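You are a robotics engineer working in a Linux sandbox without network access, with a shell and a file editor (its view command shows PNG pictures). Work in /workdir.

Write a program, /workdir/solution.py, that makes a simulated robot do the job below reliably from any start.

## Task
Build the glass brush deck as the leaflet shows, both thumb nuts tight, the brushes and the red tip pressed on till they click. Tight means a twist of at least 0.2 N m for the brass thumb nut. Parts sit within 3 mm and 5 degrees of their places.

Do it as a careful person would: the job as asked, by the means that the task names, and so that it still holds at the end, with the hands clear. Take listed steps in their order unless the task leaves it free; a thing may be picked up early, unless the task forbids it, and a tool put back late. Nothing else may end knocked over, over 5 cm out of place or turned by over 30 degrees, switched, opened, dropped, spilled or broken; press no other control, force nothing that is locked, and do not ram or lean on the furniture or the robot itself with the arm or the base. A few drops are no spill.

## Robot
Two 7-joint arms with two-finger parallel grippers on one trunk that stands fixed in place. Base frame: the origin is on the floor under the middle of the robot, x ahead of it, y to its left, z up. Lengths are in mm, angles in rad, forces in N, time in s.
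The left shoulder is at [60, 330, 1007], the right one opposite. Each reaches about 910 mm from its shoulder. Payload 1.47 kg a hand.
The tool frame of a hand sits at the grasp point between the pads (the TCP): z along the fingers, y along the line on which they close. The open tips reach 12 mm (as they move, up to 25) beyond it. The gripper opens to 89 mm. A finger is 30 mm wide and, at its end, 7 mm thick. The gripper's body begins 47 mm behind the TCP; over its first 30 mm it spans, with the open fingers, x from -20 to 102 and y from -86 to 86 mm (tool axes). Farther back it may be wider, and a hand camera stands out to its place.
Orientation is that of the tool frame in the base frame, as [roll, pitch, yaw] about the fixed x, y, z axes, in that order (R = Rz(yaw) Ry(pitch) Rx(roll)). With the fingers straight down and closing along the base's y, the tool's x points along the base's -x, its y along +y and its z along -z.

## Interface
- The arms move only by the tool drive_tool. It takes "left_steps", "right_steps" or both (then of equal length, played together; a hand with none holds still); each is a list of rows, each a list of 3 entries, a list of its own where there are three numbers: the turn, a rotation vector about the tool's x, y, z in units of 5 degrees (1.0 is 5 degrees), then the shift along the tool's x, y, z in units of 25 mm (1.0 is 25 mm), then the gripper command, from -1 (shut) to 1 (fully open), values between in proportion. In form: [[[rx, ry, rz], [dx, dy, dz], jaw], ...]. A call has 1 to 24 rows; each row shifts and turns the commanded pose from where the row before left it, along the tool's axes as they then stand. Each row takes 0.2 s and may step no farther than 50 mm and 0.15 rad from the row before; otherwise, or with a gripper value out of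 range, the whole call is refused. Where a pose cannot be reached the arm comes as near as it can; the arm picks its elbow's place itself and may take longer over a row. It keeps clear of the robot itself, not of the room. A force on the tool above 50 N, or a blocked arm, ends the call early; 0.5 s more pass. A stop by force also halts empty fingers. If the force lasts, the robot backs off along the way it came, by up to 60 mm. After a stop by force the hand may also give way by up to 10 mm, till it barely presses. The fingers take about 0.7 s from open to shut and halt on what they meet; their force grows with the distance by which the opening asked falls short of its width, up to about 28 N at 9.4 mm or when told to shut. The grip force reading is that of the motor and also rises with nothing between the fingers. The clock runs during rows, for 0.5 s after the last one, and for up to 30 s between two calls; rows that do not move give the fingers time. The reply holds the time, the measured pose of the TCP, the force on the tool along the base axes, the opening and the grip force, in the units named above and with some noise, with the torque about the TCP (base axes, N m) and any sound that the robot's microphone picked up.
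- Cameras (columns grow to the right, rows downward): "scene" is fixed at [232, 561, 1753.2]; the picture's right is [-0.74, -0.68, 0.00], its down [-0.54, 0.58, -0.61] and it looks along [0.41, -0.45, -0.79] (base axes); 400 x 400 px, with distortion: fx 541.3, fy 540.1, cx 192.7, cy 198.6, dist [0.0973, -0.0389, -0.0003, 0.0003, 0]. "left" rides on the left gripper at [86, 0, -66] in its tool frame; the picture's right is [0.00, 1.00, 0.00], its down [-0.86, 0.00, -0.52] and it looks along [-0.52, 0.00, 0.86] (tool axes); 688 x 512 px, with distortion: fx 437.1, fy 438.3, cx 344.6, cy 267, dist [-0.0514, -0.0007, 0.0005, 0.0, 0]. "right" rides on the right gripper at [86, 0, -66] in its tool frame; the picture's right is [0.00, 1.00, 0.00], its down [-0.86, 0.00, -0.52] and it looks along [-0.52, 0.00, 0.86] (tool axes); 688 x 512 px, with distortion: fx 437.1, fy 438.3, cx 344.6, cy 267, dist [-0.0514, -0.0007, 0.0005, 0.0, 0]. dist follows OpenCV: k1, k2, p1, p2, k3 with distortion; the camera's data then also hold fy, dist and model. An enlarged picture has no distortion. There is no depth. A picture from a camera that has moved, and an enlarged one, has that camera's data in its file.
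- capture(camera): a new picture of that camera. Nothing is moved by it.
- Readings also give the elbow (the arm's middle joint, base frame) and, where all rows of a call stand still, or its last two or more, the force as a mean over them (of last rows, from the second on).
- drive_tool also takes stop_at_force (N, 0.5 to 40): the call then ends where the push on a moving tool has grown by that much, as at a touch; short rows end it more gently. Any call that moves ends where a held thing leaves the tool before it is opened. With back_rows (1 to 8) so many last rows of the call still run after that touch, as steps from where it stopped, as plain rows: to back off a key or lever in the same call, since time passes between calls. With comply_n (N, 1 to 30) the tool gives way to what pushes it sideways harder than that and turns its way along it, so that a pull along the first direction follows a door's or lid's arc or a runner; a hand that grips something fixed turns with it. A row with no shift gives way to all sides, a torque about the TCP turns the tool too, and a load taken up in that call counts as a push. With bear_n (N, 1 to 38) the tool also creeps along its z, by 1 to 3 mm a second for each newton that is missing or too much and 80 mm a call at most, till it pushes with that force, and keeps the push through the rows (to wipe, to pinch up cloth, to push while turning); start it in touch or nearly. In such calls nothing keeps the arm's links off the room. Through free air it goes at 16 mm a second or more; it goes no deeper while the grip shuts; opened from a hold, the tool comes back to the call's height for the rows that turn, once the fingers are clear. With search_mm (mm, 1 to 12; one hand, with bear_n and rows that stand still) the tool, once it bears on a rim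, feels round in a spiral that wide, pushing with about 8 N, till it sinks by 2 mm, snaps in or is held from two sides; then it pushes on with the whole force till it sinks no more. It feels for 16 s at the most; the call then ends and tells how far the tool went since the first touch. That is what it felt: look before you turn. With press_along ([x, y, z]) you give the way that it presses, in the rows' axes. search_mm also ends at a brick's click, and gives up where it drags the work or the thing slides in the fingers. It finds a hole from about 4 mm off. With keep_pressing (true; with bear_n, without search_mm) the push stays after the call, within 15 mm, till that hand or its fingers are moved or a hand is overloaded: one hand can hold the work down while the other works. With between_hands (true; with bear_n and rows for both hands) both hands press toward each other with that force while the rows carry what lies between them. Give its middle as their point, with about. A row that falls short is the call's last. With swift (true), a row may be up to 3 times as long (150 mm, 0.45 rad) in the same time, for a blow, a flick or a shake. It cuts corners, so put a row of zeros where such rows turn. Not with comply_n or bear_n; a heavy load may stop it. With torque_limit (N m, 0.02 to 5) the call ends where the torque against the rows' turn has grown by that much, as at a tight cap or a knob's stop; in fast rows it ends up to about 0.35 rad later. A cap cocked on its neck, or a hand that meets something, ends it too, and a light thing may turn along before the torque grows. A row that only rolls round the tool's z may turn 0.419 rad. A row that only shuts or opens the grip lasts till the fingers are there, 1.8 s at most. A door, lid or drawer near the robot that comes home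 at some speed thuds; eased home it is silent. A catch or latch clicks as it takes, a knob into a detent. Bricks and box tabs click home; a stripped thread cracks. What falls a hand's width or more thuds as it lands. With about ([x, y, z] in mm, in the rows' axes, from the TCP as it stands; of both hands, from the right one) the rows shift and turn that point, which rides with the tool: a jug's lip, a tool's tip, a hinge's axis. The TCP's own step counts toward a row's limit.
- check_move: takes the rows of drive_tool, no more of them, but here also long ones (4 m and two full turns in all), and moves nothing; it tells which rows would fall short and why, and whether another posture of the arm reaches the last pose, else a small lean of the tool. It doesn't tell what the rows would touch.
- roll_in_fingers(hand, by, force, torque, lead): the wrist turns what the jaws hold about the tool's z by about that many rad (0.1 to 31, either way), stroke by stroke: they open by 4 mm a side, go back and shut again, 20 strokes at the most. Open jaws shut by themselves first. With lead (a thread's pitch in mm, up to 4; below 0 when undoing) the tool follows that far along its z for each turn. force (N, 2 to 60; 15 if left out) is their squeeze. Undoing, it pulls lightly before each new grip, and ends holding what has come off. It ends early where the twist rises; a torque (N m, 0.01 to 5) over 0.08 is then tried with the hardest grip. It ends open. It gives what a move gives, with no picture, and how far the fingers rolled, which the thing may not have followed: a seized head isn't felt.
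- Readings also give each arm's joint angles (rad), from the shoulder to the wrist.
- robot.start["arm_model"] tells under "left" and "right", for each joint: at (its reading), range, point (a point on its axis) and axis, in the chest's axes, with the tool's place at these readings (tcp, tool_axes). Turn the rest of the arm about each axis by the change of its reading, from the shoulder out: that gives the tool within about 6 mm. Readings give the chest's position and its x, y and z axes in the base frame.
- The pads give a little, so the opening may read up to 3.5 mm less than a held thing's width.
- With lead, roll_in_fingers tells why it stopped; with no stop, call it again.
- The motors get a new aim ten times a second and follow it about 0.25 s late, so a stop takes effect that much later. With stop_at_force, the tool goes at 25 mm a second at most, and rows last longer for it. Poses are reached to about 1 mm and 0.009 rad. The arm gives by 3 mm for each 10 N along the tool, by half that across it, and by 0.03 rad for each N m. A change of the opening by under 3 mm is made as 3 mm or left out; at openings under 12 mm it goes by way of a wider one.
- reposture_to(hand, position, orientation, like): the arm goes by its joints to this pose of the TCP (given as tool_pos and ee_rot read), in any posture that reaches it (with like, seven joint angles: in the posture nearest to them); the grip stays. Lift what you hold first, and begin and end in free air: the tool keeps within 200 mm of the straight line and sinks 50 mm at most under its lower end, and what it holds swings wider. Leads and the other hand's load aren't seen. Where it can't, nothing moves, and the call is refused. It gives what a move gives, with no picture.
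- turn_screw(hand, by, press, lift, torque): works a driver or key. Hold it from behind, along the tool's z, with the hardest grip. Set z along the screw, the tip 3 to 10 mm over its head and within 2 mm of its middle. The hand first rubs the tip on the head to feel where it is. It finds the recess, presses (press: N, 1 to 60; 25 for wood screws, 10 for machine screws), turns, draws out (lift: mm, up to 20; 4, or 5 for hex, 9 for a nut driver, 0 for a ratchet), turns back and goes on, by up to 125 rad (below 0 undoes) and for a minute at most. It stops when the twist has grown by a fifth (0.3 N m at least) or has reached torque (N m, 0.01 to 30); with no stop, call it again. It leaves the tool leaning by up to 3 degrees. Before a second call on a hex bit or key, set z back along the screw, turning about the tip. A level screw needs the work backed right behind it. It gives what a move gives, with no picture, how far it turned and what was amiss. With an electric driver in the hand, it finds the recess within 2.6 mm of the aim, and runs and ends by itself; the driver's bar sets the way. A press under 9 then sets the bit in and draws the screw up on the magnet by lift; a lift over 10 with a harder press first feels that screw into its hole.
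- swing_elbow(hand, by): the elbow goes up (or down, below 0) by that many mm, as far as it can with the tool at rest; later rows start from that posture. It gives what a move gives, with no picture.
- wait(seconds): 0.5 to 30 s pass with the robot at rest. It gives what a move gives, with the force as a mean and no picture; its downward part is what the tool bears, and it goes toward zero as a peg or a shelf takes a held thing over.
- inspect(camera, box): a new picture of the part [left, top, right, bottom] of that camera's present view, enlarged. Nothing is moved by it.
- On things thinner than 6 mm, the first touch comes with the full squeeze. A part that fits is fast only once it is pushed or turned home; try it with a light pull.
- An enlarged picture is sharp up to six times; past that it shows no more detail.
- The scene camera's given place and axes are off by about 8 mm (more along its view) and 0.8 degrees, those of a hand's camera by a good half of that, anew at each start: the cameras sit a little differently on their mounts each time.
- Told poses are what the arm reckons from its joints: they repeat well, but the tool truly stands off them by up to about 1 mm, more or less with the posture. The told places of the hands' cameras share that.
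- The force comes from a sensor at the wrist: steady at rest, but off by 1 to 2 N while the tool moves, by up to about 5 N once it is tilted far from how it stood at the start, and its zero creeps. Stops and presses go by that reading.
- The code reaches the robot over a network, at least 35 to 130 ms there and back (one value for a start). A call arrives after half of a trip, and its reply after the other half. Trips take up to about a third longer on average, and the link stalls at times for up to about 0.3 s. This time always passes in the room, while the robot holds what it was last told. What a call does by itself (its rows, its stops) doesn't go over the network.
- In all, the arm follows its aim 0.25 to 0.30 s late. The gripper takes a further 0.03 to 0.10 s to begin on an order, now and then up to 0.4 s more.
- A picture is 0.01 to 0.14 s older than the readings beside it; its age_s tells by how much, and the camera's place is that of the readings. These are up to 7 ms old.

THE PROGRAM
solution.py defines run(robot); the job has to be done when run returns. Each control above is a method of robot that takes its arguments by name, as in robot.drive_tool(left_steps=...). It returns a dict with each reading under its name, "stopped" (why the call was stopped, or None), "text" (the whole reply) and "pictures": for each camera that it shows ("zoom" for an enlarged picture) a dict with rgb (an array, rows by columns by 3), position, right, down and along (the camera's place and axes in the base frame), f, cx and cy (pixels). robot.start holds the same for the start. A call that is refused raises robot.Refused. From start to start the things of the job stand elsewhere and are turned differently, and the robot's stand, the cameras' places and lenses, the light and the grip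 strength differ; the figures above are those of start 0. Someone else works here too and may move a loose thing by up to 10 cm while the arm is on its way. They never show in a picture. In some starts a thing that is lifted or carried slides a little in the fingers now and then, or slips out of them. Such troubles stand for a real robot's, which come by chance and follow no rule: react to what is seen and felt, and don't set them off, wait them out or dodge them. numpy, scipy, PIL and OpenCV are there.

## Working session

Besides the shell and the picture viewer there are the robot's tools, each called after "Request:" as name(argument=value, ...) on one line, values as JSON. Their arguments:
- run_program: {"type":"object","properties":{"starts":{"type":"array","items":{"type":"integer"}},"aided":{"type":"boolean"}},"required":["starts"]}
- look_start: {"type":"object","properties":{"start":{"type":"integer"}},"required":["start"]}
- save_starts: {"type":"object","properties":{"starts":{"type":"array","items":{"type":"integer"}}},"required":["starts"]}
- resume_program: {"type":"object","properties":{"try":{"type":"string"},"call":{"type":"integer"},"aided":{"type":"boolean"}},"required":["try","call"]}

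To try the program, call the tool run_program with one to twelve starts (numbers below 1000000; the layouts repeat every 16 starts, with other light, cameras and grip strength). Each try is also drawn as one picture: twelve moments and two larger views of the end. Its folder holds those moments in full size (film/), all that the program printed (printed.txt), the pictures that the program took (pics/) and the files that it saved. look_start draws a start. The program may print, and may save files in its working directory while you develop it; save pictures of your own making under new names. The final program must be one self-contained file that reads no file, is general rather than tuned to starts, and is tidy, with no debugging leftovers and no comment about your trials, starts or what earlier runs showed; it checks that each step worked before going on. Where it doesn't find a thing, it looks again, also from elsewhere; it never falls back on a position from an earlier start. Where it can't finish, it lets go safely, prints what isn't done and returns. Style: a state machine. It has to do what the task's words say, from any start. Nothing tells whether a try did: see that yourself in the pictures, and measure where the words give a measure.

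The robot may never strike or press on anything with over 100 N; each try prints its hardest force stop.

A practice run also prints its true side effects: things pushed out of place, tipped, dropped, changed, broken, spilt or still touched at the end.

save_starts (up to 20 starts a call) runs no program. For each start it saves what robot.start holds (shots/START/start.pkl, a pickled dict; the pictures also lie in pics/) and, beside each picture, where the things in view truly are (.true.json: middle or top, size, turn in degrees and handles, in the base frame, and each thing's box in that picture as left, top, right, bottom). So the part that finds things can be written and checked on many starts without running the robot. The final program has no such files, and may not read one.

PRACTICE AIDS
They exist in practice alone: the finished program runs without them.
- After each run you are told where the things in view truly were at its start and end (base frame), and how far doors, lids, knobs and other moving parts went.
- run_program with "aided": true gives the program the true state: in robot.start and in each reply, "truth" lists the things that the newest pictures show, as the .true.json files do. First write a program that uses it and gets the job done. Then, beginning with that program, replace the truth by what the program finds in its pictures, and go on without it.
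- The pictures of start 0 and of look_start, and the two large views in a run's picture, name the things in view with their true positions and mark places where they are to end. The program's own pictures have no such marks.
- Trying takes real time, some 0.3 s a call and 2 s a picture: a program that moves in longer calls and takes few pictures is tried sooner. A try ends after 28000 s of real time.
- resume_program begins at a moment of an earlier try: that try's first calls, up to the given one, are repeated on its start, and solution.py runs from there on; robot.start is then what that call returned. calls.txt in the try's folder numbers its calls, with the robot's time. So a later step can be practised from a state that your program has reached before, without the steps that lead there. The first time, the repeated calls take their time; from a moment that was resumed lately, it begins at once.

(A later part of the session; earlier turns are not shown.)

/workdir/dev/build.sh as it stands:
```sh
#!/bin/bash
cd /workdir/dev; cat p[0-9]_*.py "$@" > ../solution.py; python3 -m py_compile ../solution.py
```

```bash
cd /workdir; grep -h "tighten\] in place" runs/0[23]*/log.txt | awk '{print $NF}' | sort -n | tr '\n' ' '; echo; grep -h "tighten\] tight" runs/0[23]*/log.txt | cut -d' ' -f4- | head -40; cd dev; ./build.sh x_dev.py
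```

```text
-1.09 -0.84 -0.82 -0.66 -0.59 -0.54 -0.50 -0.43 -0.42 -0.32 -0.25 -0.21 -0.21 -0.10 -0.05 0.01 0.03 0.04 0.14 0.14 0.26 0.27 0.27 0.30 0.32 0.35 0.38 0.40 0.47 0.66 0.94 1.17 
tight 0.00 14 [703.1 -55.1 808. ]
tight 0.00 14 [695.6 101.1 808.4]
tight 0.00 14 [ 704.  -113.2  809.4]
tight 0.00 14 [679.8  42.5 808.5]
tight 0.00 14 [ 703.  -125.2  809.3]
tight 0.05 14 [718.9  30.4 809.1]
tight 0.02 14 [734.4 -91.1 808.3]
tight 0.00 14 [713.8  63.2 809. ]
tight 0.00 14 [643.8 -82.5 808.3]
tight 0.04 15 [726.3  51.2 809.5]
tight 0.00 14 [ 696.8 -114.4  809.2]
tight 0.00 14 [684.7  41.8 808.9]
tight 0.00 14 [728.2 -82.5 808.7]
tight 0.00 14 [683.5  67.6 808.2]
tight 0.00 14 [699.3 -95.  808.2]
tight 0.10 16 [742.7  54.5 811.7]
tight 0.00 14 [ 670.4 -104.9  808.7]
tight 0.00 14 [689.1  49.8 808.4]
tight 0.00 14 [710.5 -99.  808.8]
tight 0.13 15 [748.7  52.4 811.7]
tight 0.00 14 [707.5 -58.2 809.3]
tight 0.00 15 [664.1  90.8 809.1]
tight 0.00 14 [703.  -54.  808.5]
tight 0.00 14 [696.  101.4 808.6]
tight 0.00 14 [ 704.1 -113.8  808.5]
tight 0.00 14 [680.4  41.5 808.1]
tight 0.00 14 [700.6 -88.5 807.8]
tight 0.00 14 [699.2  68.4 808.7]
tight 0.00 14 [697.7 -78.4 809.1]
tight 0.00 14 [640.2  65.  808.2]
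tight 0.00 14 [685.7 -61.5 808.4]
tight 0.00 14 [729.2  88.1 808.3]
```

Request:
run_program(starts=[39,40,41,42,43,44,45,46,47,48,49,50])

```text
start 39: the program ran to its end; ended at 1024 s after 492 calls; force stops 0; side effects: none; picture: runs/035_start39/film.png
truly, at the start (base frame, mm): brush deck case middle [704.0, -23.0, 774.0], turned -93.0 degrees; orange drive wheel middle [669.0, 289.0, 758.0], turned -87.0 degrees; white drive wheel middle [665.0, 378.0, 758.0], turned -87.0 degrees; white drive wheel middle [674.0, 200.0, 758.0], turned -87.0 degrees; white drive wheel middle [590.0, 330.0, 758.0], turned -87.0 degrees; white drive wheel middle [594.0, 241.0, 758.0], turned -87.0 degrees; deck plate middle [789.0, 295.0, 767.0], turned -87.0 degrees; tall black glass brush middle [730.0, -267.0, 814.0], turned -88.0 degrees; short blue glass brush middle [648.0, -227.0, 799.0], turned -88.0 degrees; short blue glass brush middle [652.0, -315.0, 799.0], turned -88.0 degrees; short blue glass brush middle [655.0, -403.0, 799.0], turned -88.0 degrees; short blue glass brush middle [733.0, -357.0, 799.0], turned -88.0 degrees; red brush tip middle [572.0, -318.0, 760.0], turned -88.0 degrees; brass thumb nut middle [569.0, -248.0, 756.0], turned -88.0 degrees; brass thumb nut middle [574.0, -388.0, 756.0], turned -88.0 degrees; drive wheel board middle [719.0, 292.0, 748.0], turned -87.0 degrees
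truly, at the end (base frame, mm): brush deck case middle [701.0, -25.0, 774.0], turned -95.0 degrees; orange drive wheel middle [701.0, -25.0, 768.0], turned -112.0 degrees; white drive wheel middle [746.0, 13.0, 768.0], turned -99.0 degrees; white drive wheel middle [663.0, 20.0, 768.0], turned -106.0 degrees; deck plate middle [701.0, -26.0, 789.0], turned -95.0 degrees; tall black glass brush middle [701.0, -25.0, 849.0], turned -68.0 degrees; short blue glass brush middle [746.0, 13.0, 834.0], turned -72.0 degrees; short blue glass brush middle [662.0, 20.0, 834.0], turned -59.0 degrees; short blue glass brush middle [656.0, -64.0, 834.0], turned -55.0 degrees; short blue glass brush middle [739.0, -70.0, 834.0], turned -52.0 degrees; red brush tip middle [701.0, -25.0, 915.0], turned -64.0 degrees; brass thumb nut middle [695.0, -103.0, 789.0], turned -111.0 degrees; brass thumb nut middle [707.0, 53.0, 789.0], turned -84.0 degrees; brush board middle [707.0, -313.0, 753.0], turned -88.0 degrees; drive wheel board middle [719.0, 292.0, 748.0], turned -87.0 degrees
white wheel, grasp: it is no longer where it was seen

start 40: the program ran to its end; ended at 951 s after 462 calls; force stops 0; side effects: none; picture: runs/035_start40/film.png
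truly, at the start (base frame, mm): brush deck case middle [720.0, -17.0, 774.0], turned -82.0 degrees; orange drive wheel middle [657.0, 286.0, 758.0], turned -87.0 degrees; white drive wheel middle [652.0, 375.0, 758.0], turned -87.0 degrees; white drive wheel middle [663.0, 197.0, 758.0], turned -87.0 degrees; white drive wheel middle [578.0, 326.0, 758.0], turned -87.0 degrees; white drive wheel middle [583.0, 237.0, 758.0], turned -87.0 degrees; deck plate middle [777.0, 293.0, 767.0], turned -87.0 degrees; tall black glass brush middle [736.0, -256.0, 814.0], turned -94.0 degrees; short blue glass brush middle [658.0, -208.0, 799.0], turned -94.0 degrees; short blue glass brush middle [653.0, -296.0, 799.0], turned -94.0 degrees; short blue glass brush middle [647.0, -383.0, 799.0], turned -94.0 degrees; short blue glass brush middle [730.0, -345.0, 799.0], turned -94.0 degrees; red brush tip middle [573.0, -291.0, 760.0], turned -94.0 degrees; brass thumb nut middle [578.0, -221.0, 756.0], turned -94.0 degrees; brass thumb nut middle [569.0, -360.0, 756.0], turned -94.0 degrees; drive wheel board middle [707.0, 289.0, 748.0], turned -87.0 degrees
truly, at the end (base frame, mm): brush deck case middle [719.0, -17.0, 774.0], turned -82.0 degrees; orange drive wheel middle [719.0, -17.0, 768.0], turned -110.0 degrees; white drive wheel middle [683.0, -64.0, 768.0], turned -123.0 degrees; white drive wheel middle [755.0, 31.0, 768.0], turned -93.0 degrees; white drive wheel middle [767.0, -53.0, 768.0], turned -114.0 degrees; white drive wheel middle [672.0, 19.0, 768.0], turned -103.0 degrees; deck plate middle [719.0, -16.0, 789.0], turned -82.0 degrees; tall black glass brush middle [719.0, -17.0, 849.0], turned -75.0 degrees; short blue glass brush middle [755.0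, 30.0, 834.0], turned -78.0 degrees; short blue glass brush middle [671.0, 19.0, 834.0], turned -68.0 degrees; short blue glass brush middle [683.0, -64.0, 834.0], turned -65.0 degrees; short blue glass brush middle [766.0, -53.0, 834.0], turned -47.0 degrees; red brush tip middle [719.0, -17.0, 915.0], turned -73.0 degrees; brass thumb nut middle [729.0, -94.0, 789.0], turned -124.0 degrees; brass thumb nut middle [708.0, 60.0, 789.0], turned -90.0 degrees; brush board middle [708.0, -299.0, 753.0], turned -94.0 degrees

start 41: the program ran to its end; ended at 770 s after 392 calls; force stops 0; side effects: none; picture: runs/035_start41/film.png
truly, at the start (base frame, mm): brush deck case middle [712.0, -47.0, 774.0], turned -96.0 degrees; orange drive wheel middle [663.0, 293.0, 758.0], turned -92.0 degrees; white drive wheel middle [666.0, 382.0, 758.0], turned -92.0 degrees; white drive wheel middle [661.0, 204.0, 758.0], turned -92.0 degrees; white drive wheel middle [588.0, 340.0, 758.0], turned -92.0 degrees; white drive wheel middle [585.0, 251.0, 758.0], turned -92.0 degrees; deck plate middle [783.0, 289.0, 767.0], turned -92.0 degrees; tall black glass brush middle [729.0, -264.0, 814.0], turned -87.0 degrees; short blue glass brush middle [647.0, -225.0, 799.0], turned -87.0 degrees; short blue glass brush middle [651.0, -313.0, 799.0], turned -87.0 degrees; short blue glass brush middle [655.0, -401.0, 799.0], turned -87.0 degrees; short blue glass brush middle [733.0, -354.0, 799.0], turned -87.0 degrees; red brush tip middle [571.0, -317.0, 760.0], turned -87.0 degrees; brass thumb nut middle [568.0, -247.0, 756.0], turned -87.0 degrees; brass thumb nut middle [574.0, -386.0, 756.0], turned -87.0 degrees
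truly, at the end (base frame, mm): brush deck case middle [712.0, -47.0, 774.0], turned -96.0 degrees; orange drive wheel middle [713.0, -47.0, 768.0], turned -118.0 degrees; white drive wheel middle [666.0, -85.0, 768.0], turned -131.0 degrees; white drive wheel middle [759.0, -10.0, 768.0], turned -105.0 degrees; white drive wheel middle [750.0, -94.0, 768.0], turned -124.0 degrees; white drive wheel middle [675.0, -1.0, 768.0], turned -103.0 degrees; deck plate middle [771.0, 224.0, 767.0], turned -92.0 degrees; tall black glass brush middle [729.0, -264.0, 814.0], turned -87.0 degrees; short blue glass brush middle [647.0, -225.0, 799.0], turned -87.0 degrees; short blue glass brush middle [651.0, -313.0, 799.0], turned -87.0 degrees; short blue glass brush middle [655.0, -401.0, 799.0], turned -87.0 degrees; short blue glass brush middle [733.0, -354.0, 799.0], turned -87.0 degrees; red brush tip middle [571.0, -317.0, 760.0], turned -87.0 degrees; brass thumb nut middle [568.0, -247.0, 756.0], turned -87.0 degrees; brass thumb nut middle [574.0, -386.0, 756.0], turned -87.0 degrees; brush board middle [706.0, -310.0, 753.0], turned -87.0 degrees
white wheel, carry: it is not in the jaws as it should be
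deck plate, carry: it is not in the jaws as it should be
deck plate, find: none is to be seen
deck plate, find: none is to be seen
deck plate, find: none is to be seen
deck plate, find: none is to be seen
deck plate, find: none is to be seen
not done: deck plate
not done: thumb nut
not done: thumb nut
not done: tall black brush
not done: red tip
not done: short blue brush
not done: short blue brush
not done: short blue brush
not done: short blue brush

start 42: the program ran to its end; ended at 939 s after 459 calls; force stops 0; side effects: none; picture: runs/035_start42/film.png
truly, at the start (base frame, mm): brush deck case middle [725.0, -14.0, 774.0], turned -83.0 degrees; orange drive wheel middle [660.0, 295.0, 758.0], turned -93.0 degrees; white drive wheel middle [665.0, 384.0, 758.0], turned -93.0 degrees; white drive wheel middle [655.0, 206.0, 758.0], turned -93.0 degrees; white drive wheel middle [586.0, 344.0, 758.0], turned -93.0 degrees; white drive wheel middle [581.0, 255.0, 758.0], turned -93.0 degrees; deck plate middle [780.0, 288.0, 767.0], turned -93.0 degrees; tall black glass brush middle [724.0, -250.0, 814.0], turned -89.0 degrees; short blue glass brush middle [643.0, -208.0, 799.0], turned -89.0 degrees; short blue glass brush middle [644.0, -296.0, 799.0], turned -89.0 degrees; short blue glass brush middle [645.0, -384.0, 799.0], turned -89.0 degrees; short blue glass brush middle [725.0, -340.0, 799.0], turned -89.0 degrees; red brush tip middle [564.0, -297.0, 760.0], turned -89.0 degrees; brass thumb nut middle [563.0, -227.0, 756.0], turned -89.0 degrees; brass thumb nut middle [565.0, -367.0, 756.0], turned -89.0 degrees
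truly, at the end (base frame, mm): brush deck case middle [724.0, -14.0, 774.0], turned -83.0 degrees; orange drive wheel middle [724.0, -14.0, 768.0], turned -117.0 degrees; white drive wheel middle [688.0, -61.0, 768.0], turned -130.0 degrees; white drive wheel middle [760.0, 33.0, 768.0], turned -104.0 degrees; white drive wheel middle [677.0, 23.0, 768.0], turned -111.0 degrees; deck plate middle [724.0, -15.0, 789.0], turned -83.0 degrees; tall black glass brush middle [724.0, -14.0, 849.0], turned -71.0 degrees; short blue glass brush middle [760.0, 33.0, 834.0], turned -75.0 degrees; short blue glass brush middle [677.0, 23.0, 834.0], turned -63.0 degrees; short blue glass brush middle [687.0, -61.0, 834.0], turned -60.0 degrees; short blue glass brush middle [771.0, -50.0, 834.0], turned -44.0 degrees; red brush tip middle [724.0, -14.0, 915.0], turned -68.0 degrees; brass thumb nut middle [734.0, -91.0, 789.0], turned -112.0 degrees; brass thumb nut middle [714.0, 63.0, 789.0], turned -88.0 degrees; brush board middle [699.0, -295.0, 753.0], turned -89.0 degrees; drive wheel board middle [710.0, 292.0, 748.0], turned -93.0 degrees

start 43: the program ran to its end; ended at 999 s after 461 calls; force stops 0; side effects: none; picture: runs/035_start43/film.png
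truly, at the start (base frame, mm): brush deck case middle [686.0, -16.0, 774.0], turned -122.0 degrees; orange drive wheel middle [660.0, 293.0, 758.0], turned -88.0 degrees; white drive wheel middle [656.0, 382.0, 758.0], turned -88.0 degrees; white drive wheel middle [664.0, 204.0, 758.0], turned -88.0 degrees; white drive wheel middle [581.0, 334.0, 758.0], turned -88.0 degrees; white drive wheel middle [585.0, 245.0, 758.0], turned -88.0 degrees; deck plate middle [780.0, 298.0, 767.0], turned -88.0 degrees; tall black glass brush middle [723.0, -271.0, 814.0], turned -91.0 degrees; short blue glass brush middle [644.0, -227.0, 799.0], turned -91.0 degrees; short blue glass brush middle [643.0, -315.0, 799.0], turned -91.0 degrees; short blue glass brush middle [641.0, -403.0, 799.0], turned -91.0 degrees; short blue glass brush middle [722.0, -361.0, 799.0], turned -91.0 degrees; red brush tip middle [563.0, -313.0, 760.0], turned -91.0 degrees; brass thumb nut middle [564.0, -243.0, 756.0], turned -91.0 degrees; brass thumb nut middle [562.0, -383.0, 756.0], turned -91.0 degrees
truly, at the end (base frame, mm): brush deck case middle [685.0, -16.0, 774.0], turned -122.0 degrees; orange drive wheel middle [685.0, -16.0, 768.0], turned -112.0 degrees; white drive wheel middle [743.0, -2.0, 768.0], turned -101.0 degrees; white drive wheel middle [671.0, 42.0, 768.0], turned -101.0 degrees; deck plate middle [685.0, -15.0, 789.0], turned -122.0 degrees; tall black glass brush middle [685.0, -16.0, 849.0], turned -70.0 degrees; short blue glass brush middle [742.0, -2.0, 834.0], turned -75.0 degrees; short blue glass brush middle [671.0, 42.0, 834.0], turned -72.0 degrees; short blue glass brush middle [627.0, -29.0, 834.0], turned -55.0 degrees; short blue glass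 brush middle [698.0, -73.0, 834.0], turned -67.0 degrees; red brush tip middle [685.0, -16.0, 915.0], turned -67.0 degrees; brass thumb nut middle [644.0, -82.0, 789.0], turned -105.0 degrees; brass thumb nut middle [726.0, 51.0, 789.0], turned -72.0 degrees; brush board middle [698.0, -316.0, 753.0], turned -91.0 degrees; drive wheel board middle [710.0, 295.0, 748.0], turned -88.0 degrees

start 44: the program ran to its end; ended at 968 s after 478 calls; force stops 0; side effects: none; picture: runs/035_start44/film.png
truly, at the start (base frame, mm): brush deck case middle [691.0, -36.0, 774.0], turned -85.0 degrees; orange drive wheel middle [658.0, 283.0, 758.0], turned -90.0 degrees; white drive wheel middle [659.0, 372.0, 758.0], turned -90.0 degrees; white drive wheel middle [657.0, 194.0, 758.0], turned -90.0 degrees; white drive wheel middle [581.0, 328.0, 758.0], turned -90.0 degrees; white drive wheel middle [580.0, 239.0, 758.0], turned -90.0 degrees; deck plate middle [778.0, 282.0, 767.0], turned -90.0 degrees; tall black glass brush middle [734.0, -276.0, 814.0], turned -90.0 degrees; short blue glass brush middle [654.0, -233.0, 799.0], turned -90.0 degrees; short blue glass brush middle [654.0, -321.0, 799.0], turned -90.0 degrees; short blue glass brush middle [653.0, -409.0, 799.0], turned -90.0 degrees; short blue glass brush middle [734.0, -366.0, 799.0], turned -90.0 degrees; red brush tip middle [574.0, -321.0, 760.0], turned -90.0 degrees; brass thumb nut middle [574.0, -251.0, 756.0], turned -90.0 degrees; brass thumb nut middle [574.0, -391.0, 756.0], turned -90.0 degrees
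truly, at the end (base frame, mm): brush deck case middle [691.0, -36.0, 774.0], turned -85.0 degrees; orange drive wheel middle [691.0, -36.0, 768.0], turned -116.0 degrees; white drive wheel middle [730.0, 9.0, 768.0], turned -102.0 degrees; white drive wheel middle [646.0, 2.0, 768.0], turned -109.0 degrees; deck plate middle [690.0, -36.0, 789.0], turned -85.0 degrees; tall black glass brush middle [691.0, -36.0, 849.0], turned -70.0 degrees; short blue glass brush middle [729.0, 9.0, 834.0], turned -73.0 degrees; short blue glass brush middle [645.0, 2.0, 834.0], turned -62.0 degrees; short blue glass brush middle [652.0, -81.0, 834.0], turned -59.0 degrees; short blue glass brush middle [736.0, -75.0, 834.0], turned -45.0 degrees; red brush tip middle [691.0, -36.0, 915.0], turned -67.0 degrees; brass thumb nut middle [697.0, -114.0, 789.0], turned -108.0 degrees; brass thumb nut middle [684.0, 42.0, 789.0], turned -67.0 degrees; brush board middle [709.0, -321.0, 753.0], turned -90.0 degrees; drive wheel board middle [708.0, 282.0, 748.0], turned -90.0 degrees

start 45: the program ran to its end; ended at 1034 s after 507 calls; force stops 0; side effects: none; picture: runs/035_start45/film.png
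truly, at the start (base frame, mm): brush deck case middle [706.0, -7.0, 774.0], turned -73.0 degrees; orange drive wheel middle [675.0, 292.0, 758.0], turned -93.0 degrees; white drive wheel middle [680.0, 381.0, 758.0], turned -93.0 degrees; white drive wheel middle [670.0, 203.0, 758.0], turned -93.0 degrees; white drive wheel middle [601.0, 341.0, 758.0], turned -93.0 degrees; white drive wheel middle [596.0, 252.0, 758.0], turned -93.0 degrees; deck plate middle [795.0, 285.0, 767.0], turned -93.0 degrees; tall black glass brush middle [734.0, -271.0, 814.0], turned -90.0 degrees; short blue glass brush middle [654.0, -228.0, 799.0], turned -90.0 degrees; short blue glass brush middle [654.0, -316.0, 799.0], turned -90.0 degrees; short blue glass brush middle [655.0, -404.0, 799.0], turned -90.0 degrees; short blue glass brush middle [734.0, -361.0, 799.0], turned -90.0 degrees; red brush tip middle [574.0, -317.0, 760.0], turned -90.0 degrees; brass thumb nut middle [574.0, -247.0, 756.0], turned -90.0 degrees; brass thumb nut middle [575.0, -387.0, 756.0], turned -90.0 degrees
truly, at the end (base frame, mm): brush deck case middle [705.0, -7.0, 774.0], turned -73.0 degrees; orange drive wheel middle [706.0, -7.0, 768.0], turned -117.0 degrees; white drive wheel middle [678.0, -59.0, 768.0], turned -132.0 degrees; white drive wheel middle [733.0, 45.0, 768.0], turned -104.0 degrees; white drive wheel middle [758.0, -35.0, 768.0], turned -122.0 degrees; white drive wheel middle [653.0, 21.0, 768.0], turned -112.0 degrees; deck plate middle [706.0, -6.0, 789.0], turned -73.0 degrees; tall black glass brush middle [705.0, -7.0, 849.0], turned -69.0 degrees; short blue glass brush middle [733.0, 45.0, 834.0], turned -71.0 degrees; short blue glass brush middle [653.0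, 21.0, 834.0], turned -61.0 degrees; short blue glass brush middle [677.0, -59.0, 834.0], turned -58.0 degrees; short blue glass brush middle [758.0, -35.0, 834.0], turned -78.0 degrees; red brush tip middle [705.0, -7.0, 915.0], turned -65.0 degrees; brass thumb nut middle [728.0, -82.0, 789.0], turned -107.0 degrees; brass thumb nut middle [682.0, 68.0, 789.0], turned -86.0 degrees; brush board middle [709.0, -316.0, 754.0], turned -90.0 degrees
thumb nut, carry: the case does not stay put

start 46: the program ran to its end; ended at 1067 s after 511 calls; force stops 0; side effects: none; picture: runs/035_start46/film.png
truly, at the start (base frame, mm): brush deck case middle [722.0, -20.0, 774.0], turned -106.0 degrees; orange drive wheel middle [660.0, 295.0, 758.0], turned -91.0 degrees; white drive wheel middle [662.0, 384.0, 758.0], turned -91.0 degrees; white drive wheel middle [659.0, 206.0, 758.0], turned -91.0 degrees; white drive wheel middle [584.0, 340.0, 758.0], turned -91.0 degrees; white drive wheel middle [583.0, 251.0, 758.0], turned -91.0 degrees; deck plate middle [780.0, 293.0, 767.0], turned -91.0 degrees; tall black glass brush middle [728.0, -261.0, 814.0], turned -89.0 degrees; short blue glass brush middle [647.0, -219.0, 799.0], turned -89.0 degrees; short blue glass brush middle [649.0, -307.0, 799.0], turned -89.0 degrees; short blue glass brush middle [650.0, -395.0, 799.0], turned -89.0 degrees; short blue glass brush middle [729.0, -351.0, 799.0], turned -89.0 degrees; red brush tip middle [569.0, -308.0, 760.0], turned -89.0 degrees; brass thumb nut middle [568.0, -238.0, 756.0], turned -89.0 degrees; brass thumb nut middle [570.0, -378.0, 756.0], turned -89.0 degrees; drive wheel board middle [710.0, 294.0, 748.0], turned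 -91.0 degrees
truly, at the end (base frame, mm): brush deck case middle [719.0, -21.0, 774.0], turned -106.0 degrees; orange drive wheel middle [719.0, -21.0, 768.0], turned -105.0 degrees; white drive wheel middle [667.0, -50.0, 768.0], turned -135.0 degrees; white drive wheel middle [771.0, 8.0, 768.0], turned -102.0 degrees; deck plate middle [719.0, -20.0, 789.0], turned -106.0 degrees; tall black glass brush middle [719.0, -21.0, 849.0], turned -70.0 degrees; short blue glass brush middle [770.0, 8.0, 834.0], turned -75.0 degrees; short blue glass brush middle [690.0, 31.0, 834.0], turned -62.0 degrees; short blue glass brush middle [667.0, -50.0, 834.0], turned -53.0 degrees; short blue glass brush middle [748.0, -73.0, 834.0], turned -60.0 degrees; red brush tip middle [719.0, -21.0, 915.0], turned -66.0 degrees; brass thumb nut middle [698.0, -96.0, 789.0], turned -124.0 degrees; brass thumb nut middle [740.0, 54.0, 789.0], turned -67.0 degrees; brush board middle [704.0, -307.0, 753.0], turned -89.0 degrees; drive wheel board middle [710.0, 294.0, 748.0], turned -91.0 degrees
orange wheel, carry: it is not in the jaws as it should be
white wheel, carry: it is not in the jaws as it should be

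start 47: the program ran to its end; ended at 922 s after 450 calls; force stops 0; side effects: none; picture: runs/035_start47/film.png
truly, at the start (base frame, mm): brush deck case middle [681.0, -27.0, 774.0], turned -97.0 degrees; orange drive wheel middle [674.0, 294.0, 758.0], turned -94.0 degrees; white drive wheel middle [680.0, 383.0, 758.0], turned -94.0 degrees; white drive wheel middle [668.0, 206.0, 758.0], turned -94.0 degrees; white drive wheel middle [600.0, 344.0, 758.0], turned -94.0 degrees; white drive wheel middle [594.0, 255.0, 758.0], turned -94.0 degrees; deck plate middle [793.0, 286.0, 767.0], turned -94.0 degrees; tall black glass brush middle [727.0, -250.0, 814.0], turned -91.0 degrees; short blue glass brush middle [648.0, -206.0, 799.0], turned -91.0 degrees; short blue glass brush middle [646.0, -294.0, 799.0], turned -91.0 degrees; short blue glass brush middle [645.0, -382.0, 799.0], turned -91.0 degrees; short blue glass brush middle [725.0, -340.0, 799.0], turned -91.0 degrees; red brush tip middle [566.0, -292.0, 760.0], turned -91.0 degrees; brass thumb nut middle [567.0, -222.0, 756.0], turned -91.0 degrees; brass thumb nut middle [565.0, -362.0, 756.0], turned -91.0 degrees; brush board middle [701.0, -295.0, 753.0], turned -91.0 degrees
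truly, at the end (base frame, mm): brush deck case middle [680.0, -27.0, 774.0], turned -97.0 degrees; orange drive wheel middle [679.0, -28.0, 768.0], turned -120.0 degrees; white drive wheel middle [727.0, 9.0, 768.0], turned -108.0 degrees; deck plate middle [680.0, -28.0, 789.0], turned -97.0 degrees; tall black glass brush middle [680.0, -27.0, 849.0], turned -73.0 degrees; short blue glass brush middle [726.0, 10.0, 834.0], turned -76.0 degrees; short blue glass brush middle [643.0, 20.0, 834.0], turned -64.0 degrees; short blue glass brush middle [633.0, -64.0, 834.0], turned -61.0 degrees; short blue glass brush middle [716.0, -74.0, 834.0], turned -59.0 degrees; red brush tip middle [680.0, -27.0, 915.0], turned -70.0 degrees; brass thumb nut middle [670.0, -105.0, 789.0], turned -113.0 degrees; brass thumb nut middle [689.0, 50.0, 789.0], turned -88.0 degrees; brush board middle [701.0, -295.0, 753.0], turned -91.0 degrees; drive wheel board middle [723.0, 291.0, 748.0], turned -94.0 degrees

start 48: the program ran to its end; ended at 880 s after 444 calls; force stops 0; side effects: none; picture: runs/035_start48/film.png
truly, at the start (base frame, mm): brush deck case middle [731.0, -24.0, 774.0], turned -105.0 degrees; orange drive wheel middle [659.0, 280.0, 758.0], turned -94.0 degrees; white drive wheel middle [666.0, 369.0, 758.0], turned -94.0 degrees; white drive wheel middle [653.0, 191.0, 758.0], turned -94.0 degrees; white drive wheel middle [586.0, 330.0, 758.0], turned -94.0 degrees; white drive wheel middle [579.0, 242.0, 758.0], turned -94.0 degrees; deck plate middle [779.0, 271.0, 767.0], turned -94.0 degrees; tall black glass brush middle [732.0, -250.0, 814.0], turned -90.0 degrees; short blue glass brush middle [652.0, -208.0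, 799.0], turned -90.0 degrees; short blue glass brush middle [653.0, -296.0, 799.0], turned -90.0 degrees; short blue glass brush middle [653.0, -384.0, 799.0], turned -90.0 degrees; short blue glass brush middle [733.0, -340.0, 799.0], turned -90.0 degrees; red brush tip middle [573.0, -296.0, 760.0], turned -90.0 degrees; brass thumb nut middle [572.0, -226.0, 756.0], turned -90.0 degrees; brass thumb nut middle [573.0, -366.0, 756.0], turned -90.0 degrees
truly, at the end (base frame, mm): brush deck case middle [731.0, -24.0, 774.0], turned -105.0 degrees; orange drive wheel middle [732.0, -24.0, 768.0], turned -118.0 degrees; white drive wheel middle [761.0, -76.0, 768.0], turned -142.0 degrees; white drive wheel middle [783.0, 5.0, 768.0], turned -105.0 degrees; white drive wheel middle [702.0, 28.0, 768.0], turned -120.0 degrees; white drive wheel middle [587.0, 251.0, 776.0], turned 1.0 degrees; deck plate middle [779.0, 271.0, 767.0], turned -94.0 degrees; tall black glass brush middle [732.0, -250.0, 814.0], turned -90.0 degrees; short blue glass brush middle [652.0, -208.0, 799.0], turned -90.0 degrees; short blue glass brush middle [653.0, -296.0, 799.0], turned -90.0 degrees; short blue glass brush middle [653.0, -384.0, 799.0], turned -90.0 degrees; short blue glass brush middle [733.0, -340.0, 799.0], turned -90.0 degrees; red brush tip middle [573.0, -296.0, 760.0], turned -90.0 degrees; brass thumb nut middle [572.0, -226.0, 756.0], turned -90.0 degrees; brass thumb nut middle [573.0, -366.0, 756.0], turned -90.0 degrees; brush board middle [708.0, -295.0, 753.0], turned -90.0 degrees
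white wheel, carry: it is not in the jaws as it should be
white wheel, grasp: the fingers met something
white wheel, insert: it does not go on
white wheel, find: none is to be seen
white wheel, find: none is to be seen
white wheel, find: none is to be seen
white wheel, find: none is to be seen
white wheel, find: none is to be seen
white wheel, find: none is to be seen
not done: white wheel
not done: deck plate
not done: thumb nut
not done: thumb nut
not done: tall black brush
not done: red tip
not done: short blue brush
not done: short blue brush
not done: short blue brush
not done: short blue brush

start 49: the program ran to its end; ended at 953 s after 461 calls; force stops 0; side effects: none; picture: runs/035_start49/film.png
truly, at the start (base frame, mm): brush deck case middle [685.0, 16.0, 774.0], turned -73.0 degrees; orange drive wheel middle [675.0, 290.0, 758.0], turned -91.0 degrees; white drive wheel middle [677.0, 379.0, 758.0], turned -91.0 degrees; white drive wheel middle [673.0, 201.0, 758.0], turned -91.0 degrees; white drive wheel middle [599.0, 336.0, 758.0], turned -91.0 degrees; deck plate middle [795.0, 287.0, 767.0], turned -91.0 degrees; tall black glass brush middle [738.0, -266.0, 814.0], turned -95.0 degrees; short blue glass brush middle [662.0, -216.0, 799.0], turned -95.0 degrees; short blue glass brush middle [655.0, -304.0, 799.0], turned -95.0 degrees; short blue glass brush middle [647.0, -391.0, 799.0], turned -95.0 degrees; short blue glass brush middle [731.0, -355.0, 799.0], turned -95.0 degrees; red brush tip middle [575.0, -297.0, 760.0], turned -95.0 degrees; brass thumb nut middle [581.0, -227.0, 756.0], turned -95.0 degrees; brass thumb nut middle [569.0, -367.0, 756.0], turned -95.0 degrees; brush board middle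 [710.0, -308.0, 753.0], turned -95.0 degrees
truly, at the end (base frame, mm): brush deck case middle [685.0, 16.0, 774.0], turned -74.0 degrees; orange drive wheel middle [685.0, 16.0, 768.0], turned -114.0 degrees; white drive wheel middle [656.0, -36.0, 768.0], turned -127.0 degrees; white drive wheel middle [713.0, 69.0, 768.0], turned -98.0 degrees; white drive wheel middle [633.0, 45.0, 768.0], turned -108.0 degrees; deck plate middle [685.0, 17.0, 789.0], turned -74.0 degrees; tall black glass brush middle [685.0, 16.0, 849.0], turned -72.0 degrees; short blue glass brush middle [713.0, 68.0, 834.0], turned -75.0 degrees; short blue glass brush middle [632.0, 45.0, 834.0], turned -66.0 degrees; short blue glass brush middle [656.0, -36.0, 834.0], turned -62.0 degrees; short blue glass brush middle [737.0, -12.0, 834.0], turned -38.0 degrees; red brush tip middle [685.0, 16.0, 915.0], turned -70.0 degrees; brass thumb nut middle [707.0, -59.0, 789.0], turned -137.0 degrees; brass thumb nut middle [663.0, 91.0, 789.0], turned -88.0 degrees; brush board middle [710.0, -306.0, 753.0], turned -94.0 degrees; drive wheel board middle [725.0, 289.0, 748.0], turned -91.0 degrees
truly, parts that move: brown carton left top flap turns from 90 (shut) to 0 (open) degrees: 0 at the start, 0 to 0 on the way, 0 at the end

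start 50: the program ran to its end; ended at 955 s after 473 calls; force stops 0; side effects: none; picture: runs/035_start50/film.png
truly, at the start (base frame, mm): brush deck case middle [700.0, 24.0, 774.0], turned -88.0 degrees; orange drive wheel middle [664.0, 289.0, 758.0], turned -87.0 degrees; white drive wheel middle [659.0, 378.0, 758.0], turned -87.0 degrees; white drive wheel middle [668.0, 200.0, 758.0], turned -87.0 degrees; white drive wheel middle [585.0, 330.0, 758.0], turned -87.0 degrees; white drive wheel middle [589.0, 241.0, 758.0], turned -87.0 degrees; deck plate middle [783.0, 295.0, 767.0], turned -87.0 degrees; tall black glass brush middle [731.0, -267.0, 814.0], turned -88.0 degrees; short blue glass brush middle [649.0, -227.0, 799.0], turned -88.0 degrees; short blue glass brush middle [653.0, -315.0, 799.0], turned -88.0 degrees; short blue glass brush middle [656.0, -403.0, 799.0], turned -88.0 degrees; short blue glass brush middle [734.0, -357.0, 799.0], turned -88.0 degrees; red brush tip middle [573.0, -318.0, 760.0], turned -88.0 degrees; brass thumb nut middle [570.0, -248.0, 756.0], turned -88.0 degrees; brass thumb nut middle [576.0, -388.0, 756.0], turned -88.0 degrees; drive wheel board middle [714.0, 292.0, 748.0], turned -87.0 degrees
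truly, at the end (base frame, mm): brush deck case middle [699.0, 24.0, 774.0], turned -87.0 degrees; orange drive wheel middle [700.0, 24.0, 768.0], turned -105.0 degrees; white drive wheel middle [659.0, -20.0, 768.0], turned -123.0 degrees; white drive wheel middle [739.0, 67.0, 768.0], turned -91.0 degrees; white drive wheel middle [743.0, -16.0, 768.0], turned -113.0 degrees; white drive wheel middle [656.0, 64.0, 768.0], turned -93.0 degrees; deck plate middle [700.0, 24.0, 789.0], turned -87.0 degrees; tall black glass brush middle [699.0, 24.0, 849.0], turned -64.0 degrees; short blue glass brush middle [739.0, 68.0, 834.0], turned -68.0 degrees; short blue glass brush middle [655.0, 64.0, 834.0], turned -46.0 degrees; short blue glass brush middle [659.0, -20.0, 834.0], turned -52.0 degrees; short blue glass brush middle [743.0, -16.0, 834.0], turned -44.0 degrees; red brush tip middle [699.0, 24.0, 915.0], turned -60.0 degrees; brass thumb nut middle [703.0, -54.0, 789.0], turned -104.0 degrees; brass thumb nut middle [695.0, 102.0, 789.0], turned -65.0 degrees; brush board middle [707.0, -313.0, 753.0], turned -88.0 degrees
```

```bash
cd /workdir/runs; for s in 41 48; do echo == $s; grep -n -B6 -A14 "not in the jaws\|fingers met\|does not go" 035_start$s/log.txt | cut -c1-230 | grep -v "survey" | head -75; done
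```

```text
== 41
34-142 #98 [1release] in place 0.78 [ 0.15 -0.49] 1.18 [216.03 203.05 189.97]
35-148 #102 [2find]   spot white wheel 0.96 [584.69 248.46   0.   748.98   0.     0.  ] [207.95 195.78 182.8 ]
36-148 #102 [2find] picked 0.89 [584.66 248.67   0.   748.03  -0.     0.01]
37-154 #108 [2grasp] hover 0.96 [ 0.24 -0.28  0.    0.    0.    0.  ]
38-157 #111 [2grasp] in hand 0.95 [ 0.23 -2.6   0.    0.    0.    0.  ] 21.40
39-159 #112 [2carry] !! left [577.8 249.4 860.9] 0.00 {'stopped': 'stopped in row 4 (left hand): the held thing left the tool; the commanded pose is now the measured one'}
40:159 #112 [2carry] SETBACK it is not in the jaws as it should be
41-164 #116 [2recover] case 0.97 [711.66 -49.03  -0.11   0.     0.     0.  ]
42-164 #116 [2recover] in place 0.09 [ 0.44 -0.28] 0.45 [148.46 140.2  130.84]
43-166 #118 [2recover] case 0.95 [711.85 -49.12  -0.11   0.     0.     0.  ]
44-166 #118 [2recover] in place 0.00 [0. 0.] 0.00 [150.8  141.32 133.29]
45-168 #120 [2recover] case 0.95 [712.   -48.72  -0.11   0.     0.     0.  ]
47-179 #126 [2find]   spot white wheel 0.93 [583.1  245.87   0.   749.01   0.     0.  ] [208.94 196.5  183.64]
48-179 #126 [2find] picked 0.89 [583.11 246.07   0.   748.13   0.     0.  ]
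49-181 #128 [2grasp] hover 0.96 [ 0.06 -0.15  0.    0.    0.    0.  ]
50-184 #131 [2grasp] in hand 0.90 [-0.14 -2.06  0.    0.    0.    0.  ] 21.10
51-189 #134 [2carry] in hand 0.97 [ 0.56 -0.32  0.    0.    0.    0.  ] 21.10
52-189 #134 [2carry] case 0.98 [711.81 -49.26  -0.11   0.     0.     0.  ]
53-197 #140 [2insert] lower [674.82  -3.47  -0.49 758.2    0.    -0.  ] 758 [-1.2  0.4  3. ]
54-201 #144 [2release] case 0.97 [711.84 -49.    -0.11   0.     0.     0.  ]
--
73-260 #188 [4release] in place 0.84 [-0.18 -0.56] 1.10 [191.88 179.96 168.52]
74-265 #192 [5find]   spot deck plate 0.93 [782.98 286.86  -0.03 756.44   0.     0.  ] [189.24 175.06 160.73]
75-265 #192 [5find] picked 0.95 [782.97 286.85  -0.03 756.45   0.     0.  ]
76-270 #196 [5grasp] hover 0.94 [ 0.03 -0.3  -0.    0.    0.    0.  ]
77-273 #199 [5grasp] in hand 0.96 [-0.03 -0.7   0.01 -0.69 -0.    0.  ] 28.10
78-276 #201 [5carry] !! left [686.5 177.9 856.9] 0.00 {'stopped': 'stopped in row 5 (left hand): the held thing left the tool; the commanded pose is now the measured one'}
79:276 #201 [5carry] SETBACK it is not in the jaws as it should be
80-282 #205 [5recover] case 0.61 [711.77 -48.93  -0.11   0.     0.     0.  ]
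81-282 #205 [5recover] in place 0.65 [-2.5  0.1] 1.43 [199.34 154.73  76.5 ]
82-283 #207 [5recover] case 0.59 [711.82 -48.89  -0.11   0.     0.     0.  ]
83-283 #207 [5recover] in place 0.64 [0.22 1.02] -5.92 [219.64 174.03  90.03]
84-285 #209 [5recover] case 0.93 [711.96 -49.    -0.11   0.     0.     0.  ]
== 48
34-126 #91 [1release] in place 0.82 [-0.15 -0.07] 1.24 [229.61 229.33 217.42]
35-133 #97 [2find]   spot white wheel 0.97 [577.9  241.07   0.   749.15   0.     0.  ] [223.93 223.01 213.08]
36-133 #97 [2find] picked 0.92 [578.   241.29   0.   747.96   0.01   0.  ]
37-134 #99 [2grasp] hover 0.99 [ 0.17 -0.68  0.    0.    0.    0.  ]
38-137 #102 [2grasp] in hand 1.00 [ 0.2  -0.92  0.    0.    0.    0.  ] 22.10
39-139 #103 [2carry] !! left [571.  242.6 861.8] 0.00 {'stopped': 'stopped in row 4 (left hand): the held thing left the tool; the commanded pose is now the measured one'}
40:139 #103 [2carry] SETBACK it is not in the jaws as it should be
41-144 #107 [2recover] case 0.97 [730.49 -24.98  -0.26   0.     0.     0.  ]
42-144 #107 [2recover] in place 0.13 [0.59 0.08] 15.05 [157.88 157.75 148.14]
43-145 #109 [2recover] case 0.95 [730.2  -24.99  -0.26   0.     0.     0.  ]
44-145 #109 [2recover] in place 0.12 [-0.77  0.94] 30.66 [150.39 150.14 140.94]
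45-147 #111 [2recover] case 0.94 [729.79 -24.85  -0.26   0.     0.     0.  ]
47-158 #117 [2find]   spot white wheel 0.98 [584.62 329.76   0.   748.61   0.     0.  ] [213.23 212.78 202.73]
48-158 #117 [2find] picked 0.94 [584.69 329.9    0.   748.01   0.01   0.01]
49-163 #122 [2grasp] hover 1.00 [ 0.24 -0.22  0.    0.    0.    0.  ]
50-164 #123 [2grasp] !! left [577.9 329.5 802.3] 39.90 {'left hand out of reach, approached as far as the arm can': 'row 1 (row 1: joint 1, 3 at its end (1 is at the shoulder); short by 15.0 mm and 0.017 rad'}
51:164 #123 [2grasp] SETBACK the fingers met something
52-169 #127 [2recover] case 0.95 [730.03 -24.75  -0.26   0.     0.     0.  ]
53-169 #127 [2recover] in place 0.13 [-0.76  0.62] 20.46 [150.23 149.54 140.77]
54-171 #129 [2recover] case 0.96 [729.92 -24.69  -0.26   0.     0.     0.  ]
55-171 #129 [2recover] in place 0.13 [0.19 0.1 ] 20.63 [161.66 162.   151.75]
56-173 #131 [2recover] case 0.94 [729.67 -24.81  -0.26   0.     0.     0.  ]
58-183 #137 [2find]   spot white wheel 0.99 [584.89 330.03   0.   748.3    0.     0.  ] [201.05 200.97 190.46]
59-183 #137 [2find] picked 0.94 [584.79 330.08   0.   748.43   0.01   0.01]
60-184 #139 [2grasp] hover 1.00 [ 0.3  -0.56  0.    0.    0.    0.  ]
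61-187 #142 [2grasp] in hand 0.95 [ 0.49 -1.28  0.    0.    0.    0.  ] 22.10
62-192 #145 [2carry] in hand 0.96 [ 0.41 -0.05  0.    0.    0.    0.  ] 22.10
63-192 #145 [2carry] case 0.91 [729.9  -24.57  -0.26   0.     0.     0.  ]
64-200 #151 [2insert] lower [700.89  26.67  -0.44 757.75  -0.01  -0.  ] 758 [-0.2  0.6  2.4]
65-204 #155 [2release] case 0.97 [730.15 -25.03  -0.26   0.     0.     0.  ]
--
78-223 #172 [3insert] !! left [752.8 -66.  855.7] 21.60 {'left hand out of reach, approached as far as the arm can': 'row 1 (row 1: joint 1 at its end (1 is at the shoulder); short by 4.0 mm and 0.0 rad)'}
79-224 #173 [3insert] lower [758.17 -74.77  -0.51 807.77  -0.01  -0.01] 758 [0.9 0.5 0.3]
80-225 #174 [3insert] lower [757.77 -74.61  -0.51 807.77  -0.01  -0.01] 758 [0.7 0.7 0.7]
81-230 #175 [3insert] !! left [744.5 -64.  837.4] 20.80 {'stopped': 'stopped in row 10 (left hand): it sank and bears again, or is held from two sides; the commanded pose is now t'}
82-230 #175 [3insert] lower [750.25 -73.37  -0.52 798.47  -0.04  -0.03] 758 [0.45 0.22 5.56]
83-231 #176 [3insert] lower [750.15 -73.37  -0.52 798.57  -0.04  -0.03] 758 [0.5 0.  0.6]
84:231 #176 [3insert] SETBACK it does not go on
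85-240 #181 [3recover] lower [665.9  367.77   0.06 759.07  -0.     0.  ] 748.00 [ 0.9  0.1 -0.2]
86-241 #182 [3recover] lower [665.1  368.47   0.06 757.87  -0.     0.  ] 748.00 [ 0.7  0.6 -0.4]
87-245 #183 [3recover] !! left [652.  373.4 785.4] 20.40 {'stopped': 'stopped in row 10 (left hand): it sank and bears again, or is held from two sides; the commanded pose is now t'}
88-245 #183 [3recover] lower [660.38 369.5    0.07 746.02  -0.    -0.01] 748.00 [1.92 0.57 4.6 ]
89-253 #188 [3recover] case 0.92 [729.87 -25.    -0.26   0.     0.     0.  ]
90-253 #188 [3recover] in place 0.15 [-1.17  0.55] 16.51 [162.68 161.83 150.16]
91-254 #190 [3recover] case 0.92 [729.78 -25.07  -0.26   0.     0.     0.  ]
92-254 #190 [3recover] in place 0.13 [-0.56  0.55] 9.23 [164.45 163.33 151.67]
93-256 #192 [3recover] case 0.95 [729.48 -24.82  -0.26   0.     0.     0.  ]
96-278 #203 [3find]   spot white wheel 0.97 [661.43 373.62   0.   748.82   0.     0.  ] [209.76 210.2  199.86]
97-278 #203 [3find] picked 0.94 [661.36 373.63   0.   749.09   0.01   0.01]
98-282 #208 [3grasp] hover 1.00 [ 0.28 -0.72  0.    0.    0.    0.  ]
```

```bash
cd /workdir/runs; for s in 45 46; do echo == $s; grep -n -B7 -A3 "SETBACK" 035_start$s/log.txt | cut -c1-200 | grep -v "survey" | head -45; done
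```

```text
== 45
90-510 #260 [7carry] case 0.59 [707.49  -7.63   0.29   0.     0.     0.  ]
91-512 #262 [7carry] !! right [665.7  32.9 853.5] 26.90 {'right hand out of reach, approached as far as the arm can': 'row 1 (row 1: the arm is stretched; short by 16.0 mm and 0.017 rad)'}
92-512 #263 [7carry] in hand 0.78 [-0.52  0.36  0.    0.    0.    0.  ] 26.90
93-512 #263 [7carry] case 0.58 [707.49  -7.45   0.29   0.     0.     0.  ]
94-514 #265 [7carry] !! right [666.2  33.4 853.3] 26.90 {'right hand out of reach, approached as far as the arm can': 'row 1 (row 1: the arm is stretched; short by 16.0 mm and 0.017 rad)'}
95-514 #266 [7carry] in hand 0.76 [ 0.34 -0.1   0.    0.    0.    0.  ] 26.90
96-514 #266 [7carry] case 0.56 [707.79  -7.57   0.29   0.     0.     0.  ]
97:514 #266 [7carry] SETBACK the case does not stay put
98-528 #275 [7recover] lower [ 576.16 -387.17   -0.11  748.18   -0.      0.  ] 748.00 [-0.8  0.5  1. ]
99-536 #279 [7recover] !! right [646.4  28.7 938.9] 42.90 {'right hand out of reach, approached as far as the arm can': 'row 13 (row 13: the arm is stretched; short by 19.0 mm and 0.035 rad)'}
100-538 #281 [7recover] case 0.66 [707.4   -8.01   0.29   0.     0.     0.  ]
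== 46
17-81 #52 [0find]   spot orange wheel 1.00 [659.3  295.41   0.   748.05   0.     0.  ] [201.64 152.91  47.11]
18-81 #52 [0find] picked 0.94 [659.34 295.46   0.   747.86   0.     0.  ]
19-87 #58 [0grasp] hover 1.00 [0.11 0.13 0.   0.   0.   0.  ]
20-90 #61 [0grasp] in hand 1.00 [0.59 0.81 0.   0.   0.   0.  ] 22.00
21-92 #62 [0carry] !! left [651.6 295.9 861.9] 0.00 {'stopped': 'stopped in row 4 (left hand): the held thing left the tool; the commanded pose is now the measured one'}
22:92 #62 [0carry] SETBACK it is not in the jaws as it should be
23-98 #66 [0recover] case 0.98 [721.09 -19.35  -0.29   0.     0.     0.  ]
24-98 #66 [0recover] in place 0.11 [-0.01  0.07] 16.50 [157.22 154.16 139.66]
25-99 #68 [0recover] case 0.96 [720.93 -19.39  -0.29   0.     0.     0.  ]
--
54-183 #136 [2release] case 0.96 [721.   -19.14  -0.29   0.     0.     0.  ]
55-183 #136 [2release] in place 0.85 [0.48 0.41] 0.46 [228.82 224.81 209.96]
56-188 #140 [3find]   spot white wheel 1.00 [582.97 341.17   0.   748.48   0.     0.  ] [184.06 181.24 168.96]
57-188 #140 [3find] picked 0.94 [582.86 341.24   0.   748.02   0.     0.  ]
58-193 #146 [3grasp] hover 1.00 [ 0.57 -0.02  0.    0.    0.    0.  ]
59-196 #149 [3grasp] in hand 0.98 [0.71 0.41 0.   0.   0.   0.  ] 22.00
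60-198 #150 [3carry] !! left [574.8 340.2 859.8] 0.00 {'stopped': 'stopped in row 4 (left hand): the held thing left the tool; the commanded pose is now the measured one'}
61:198 #150 [3carry] SETBACK it is not in the jaws as it should be
62-204 #154 [3recover] case 0.97 [721.35 -19.02  -0.29   0.     0.     0.  ]
63-204 #154 [3recover] in place 0.18 [ 0.02 -0.08] 18.88 [149.38 146.08 131.07]
64-205 #156 [3recover] case 0.95 [721.18 -19.29  -0.29   0.     0.     0.  ]
```

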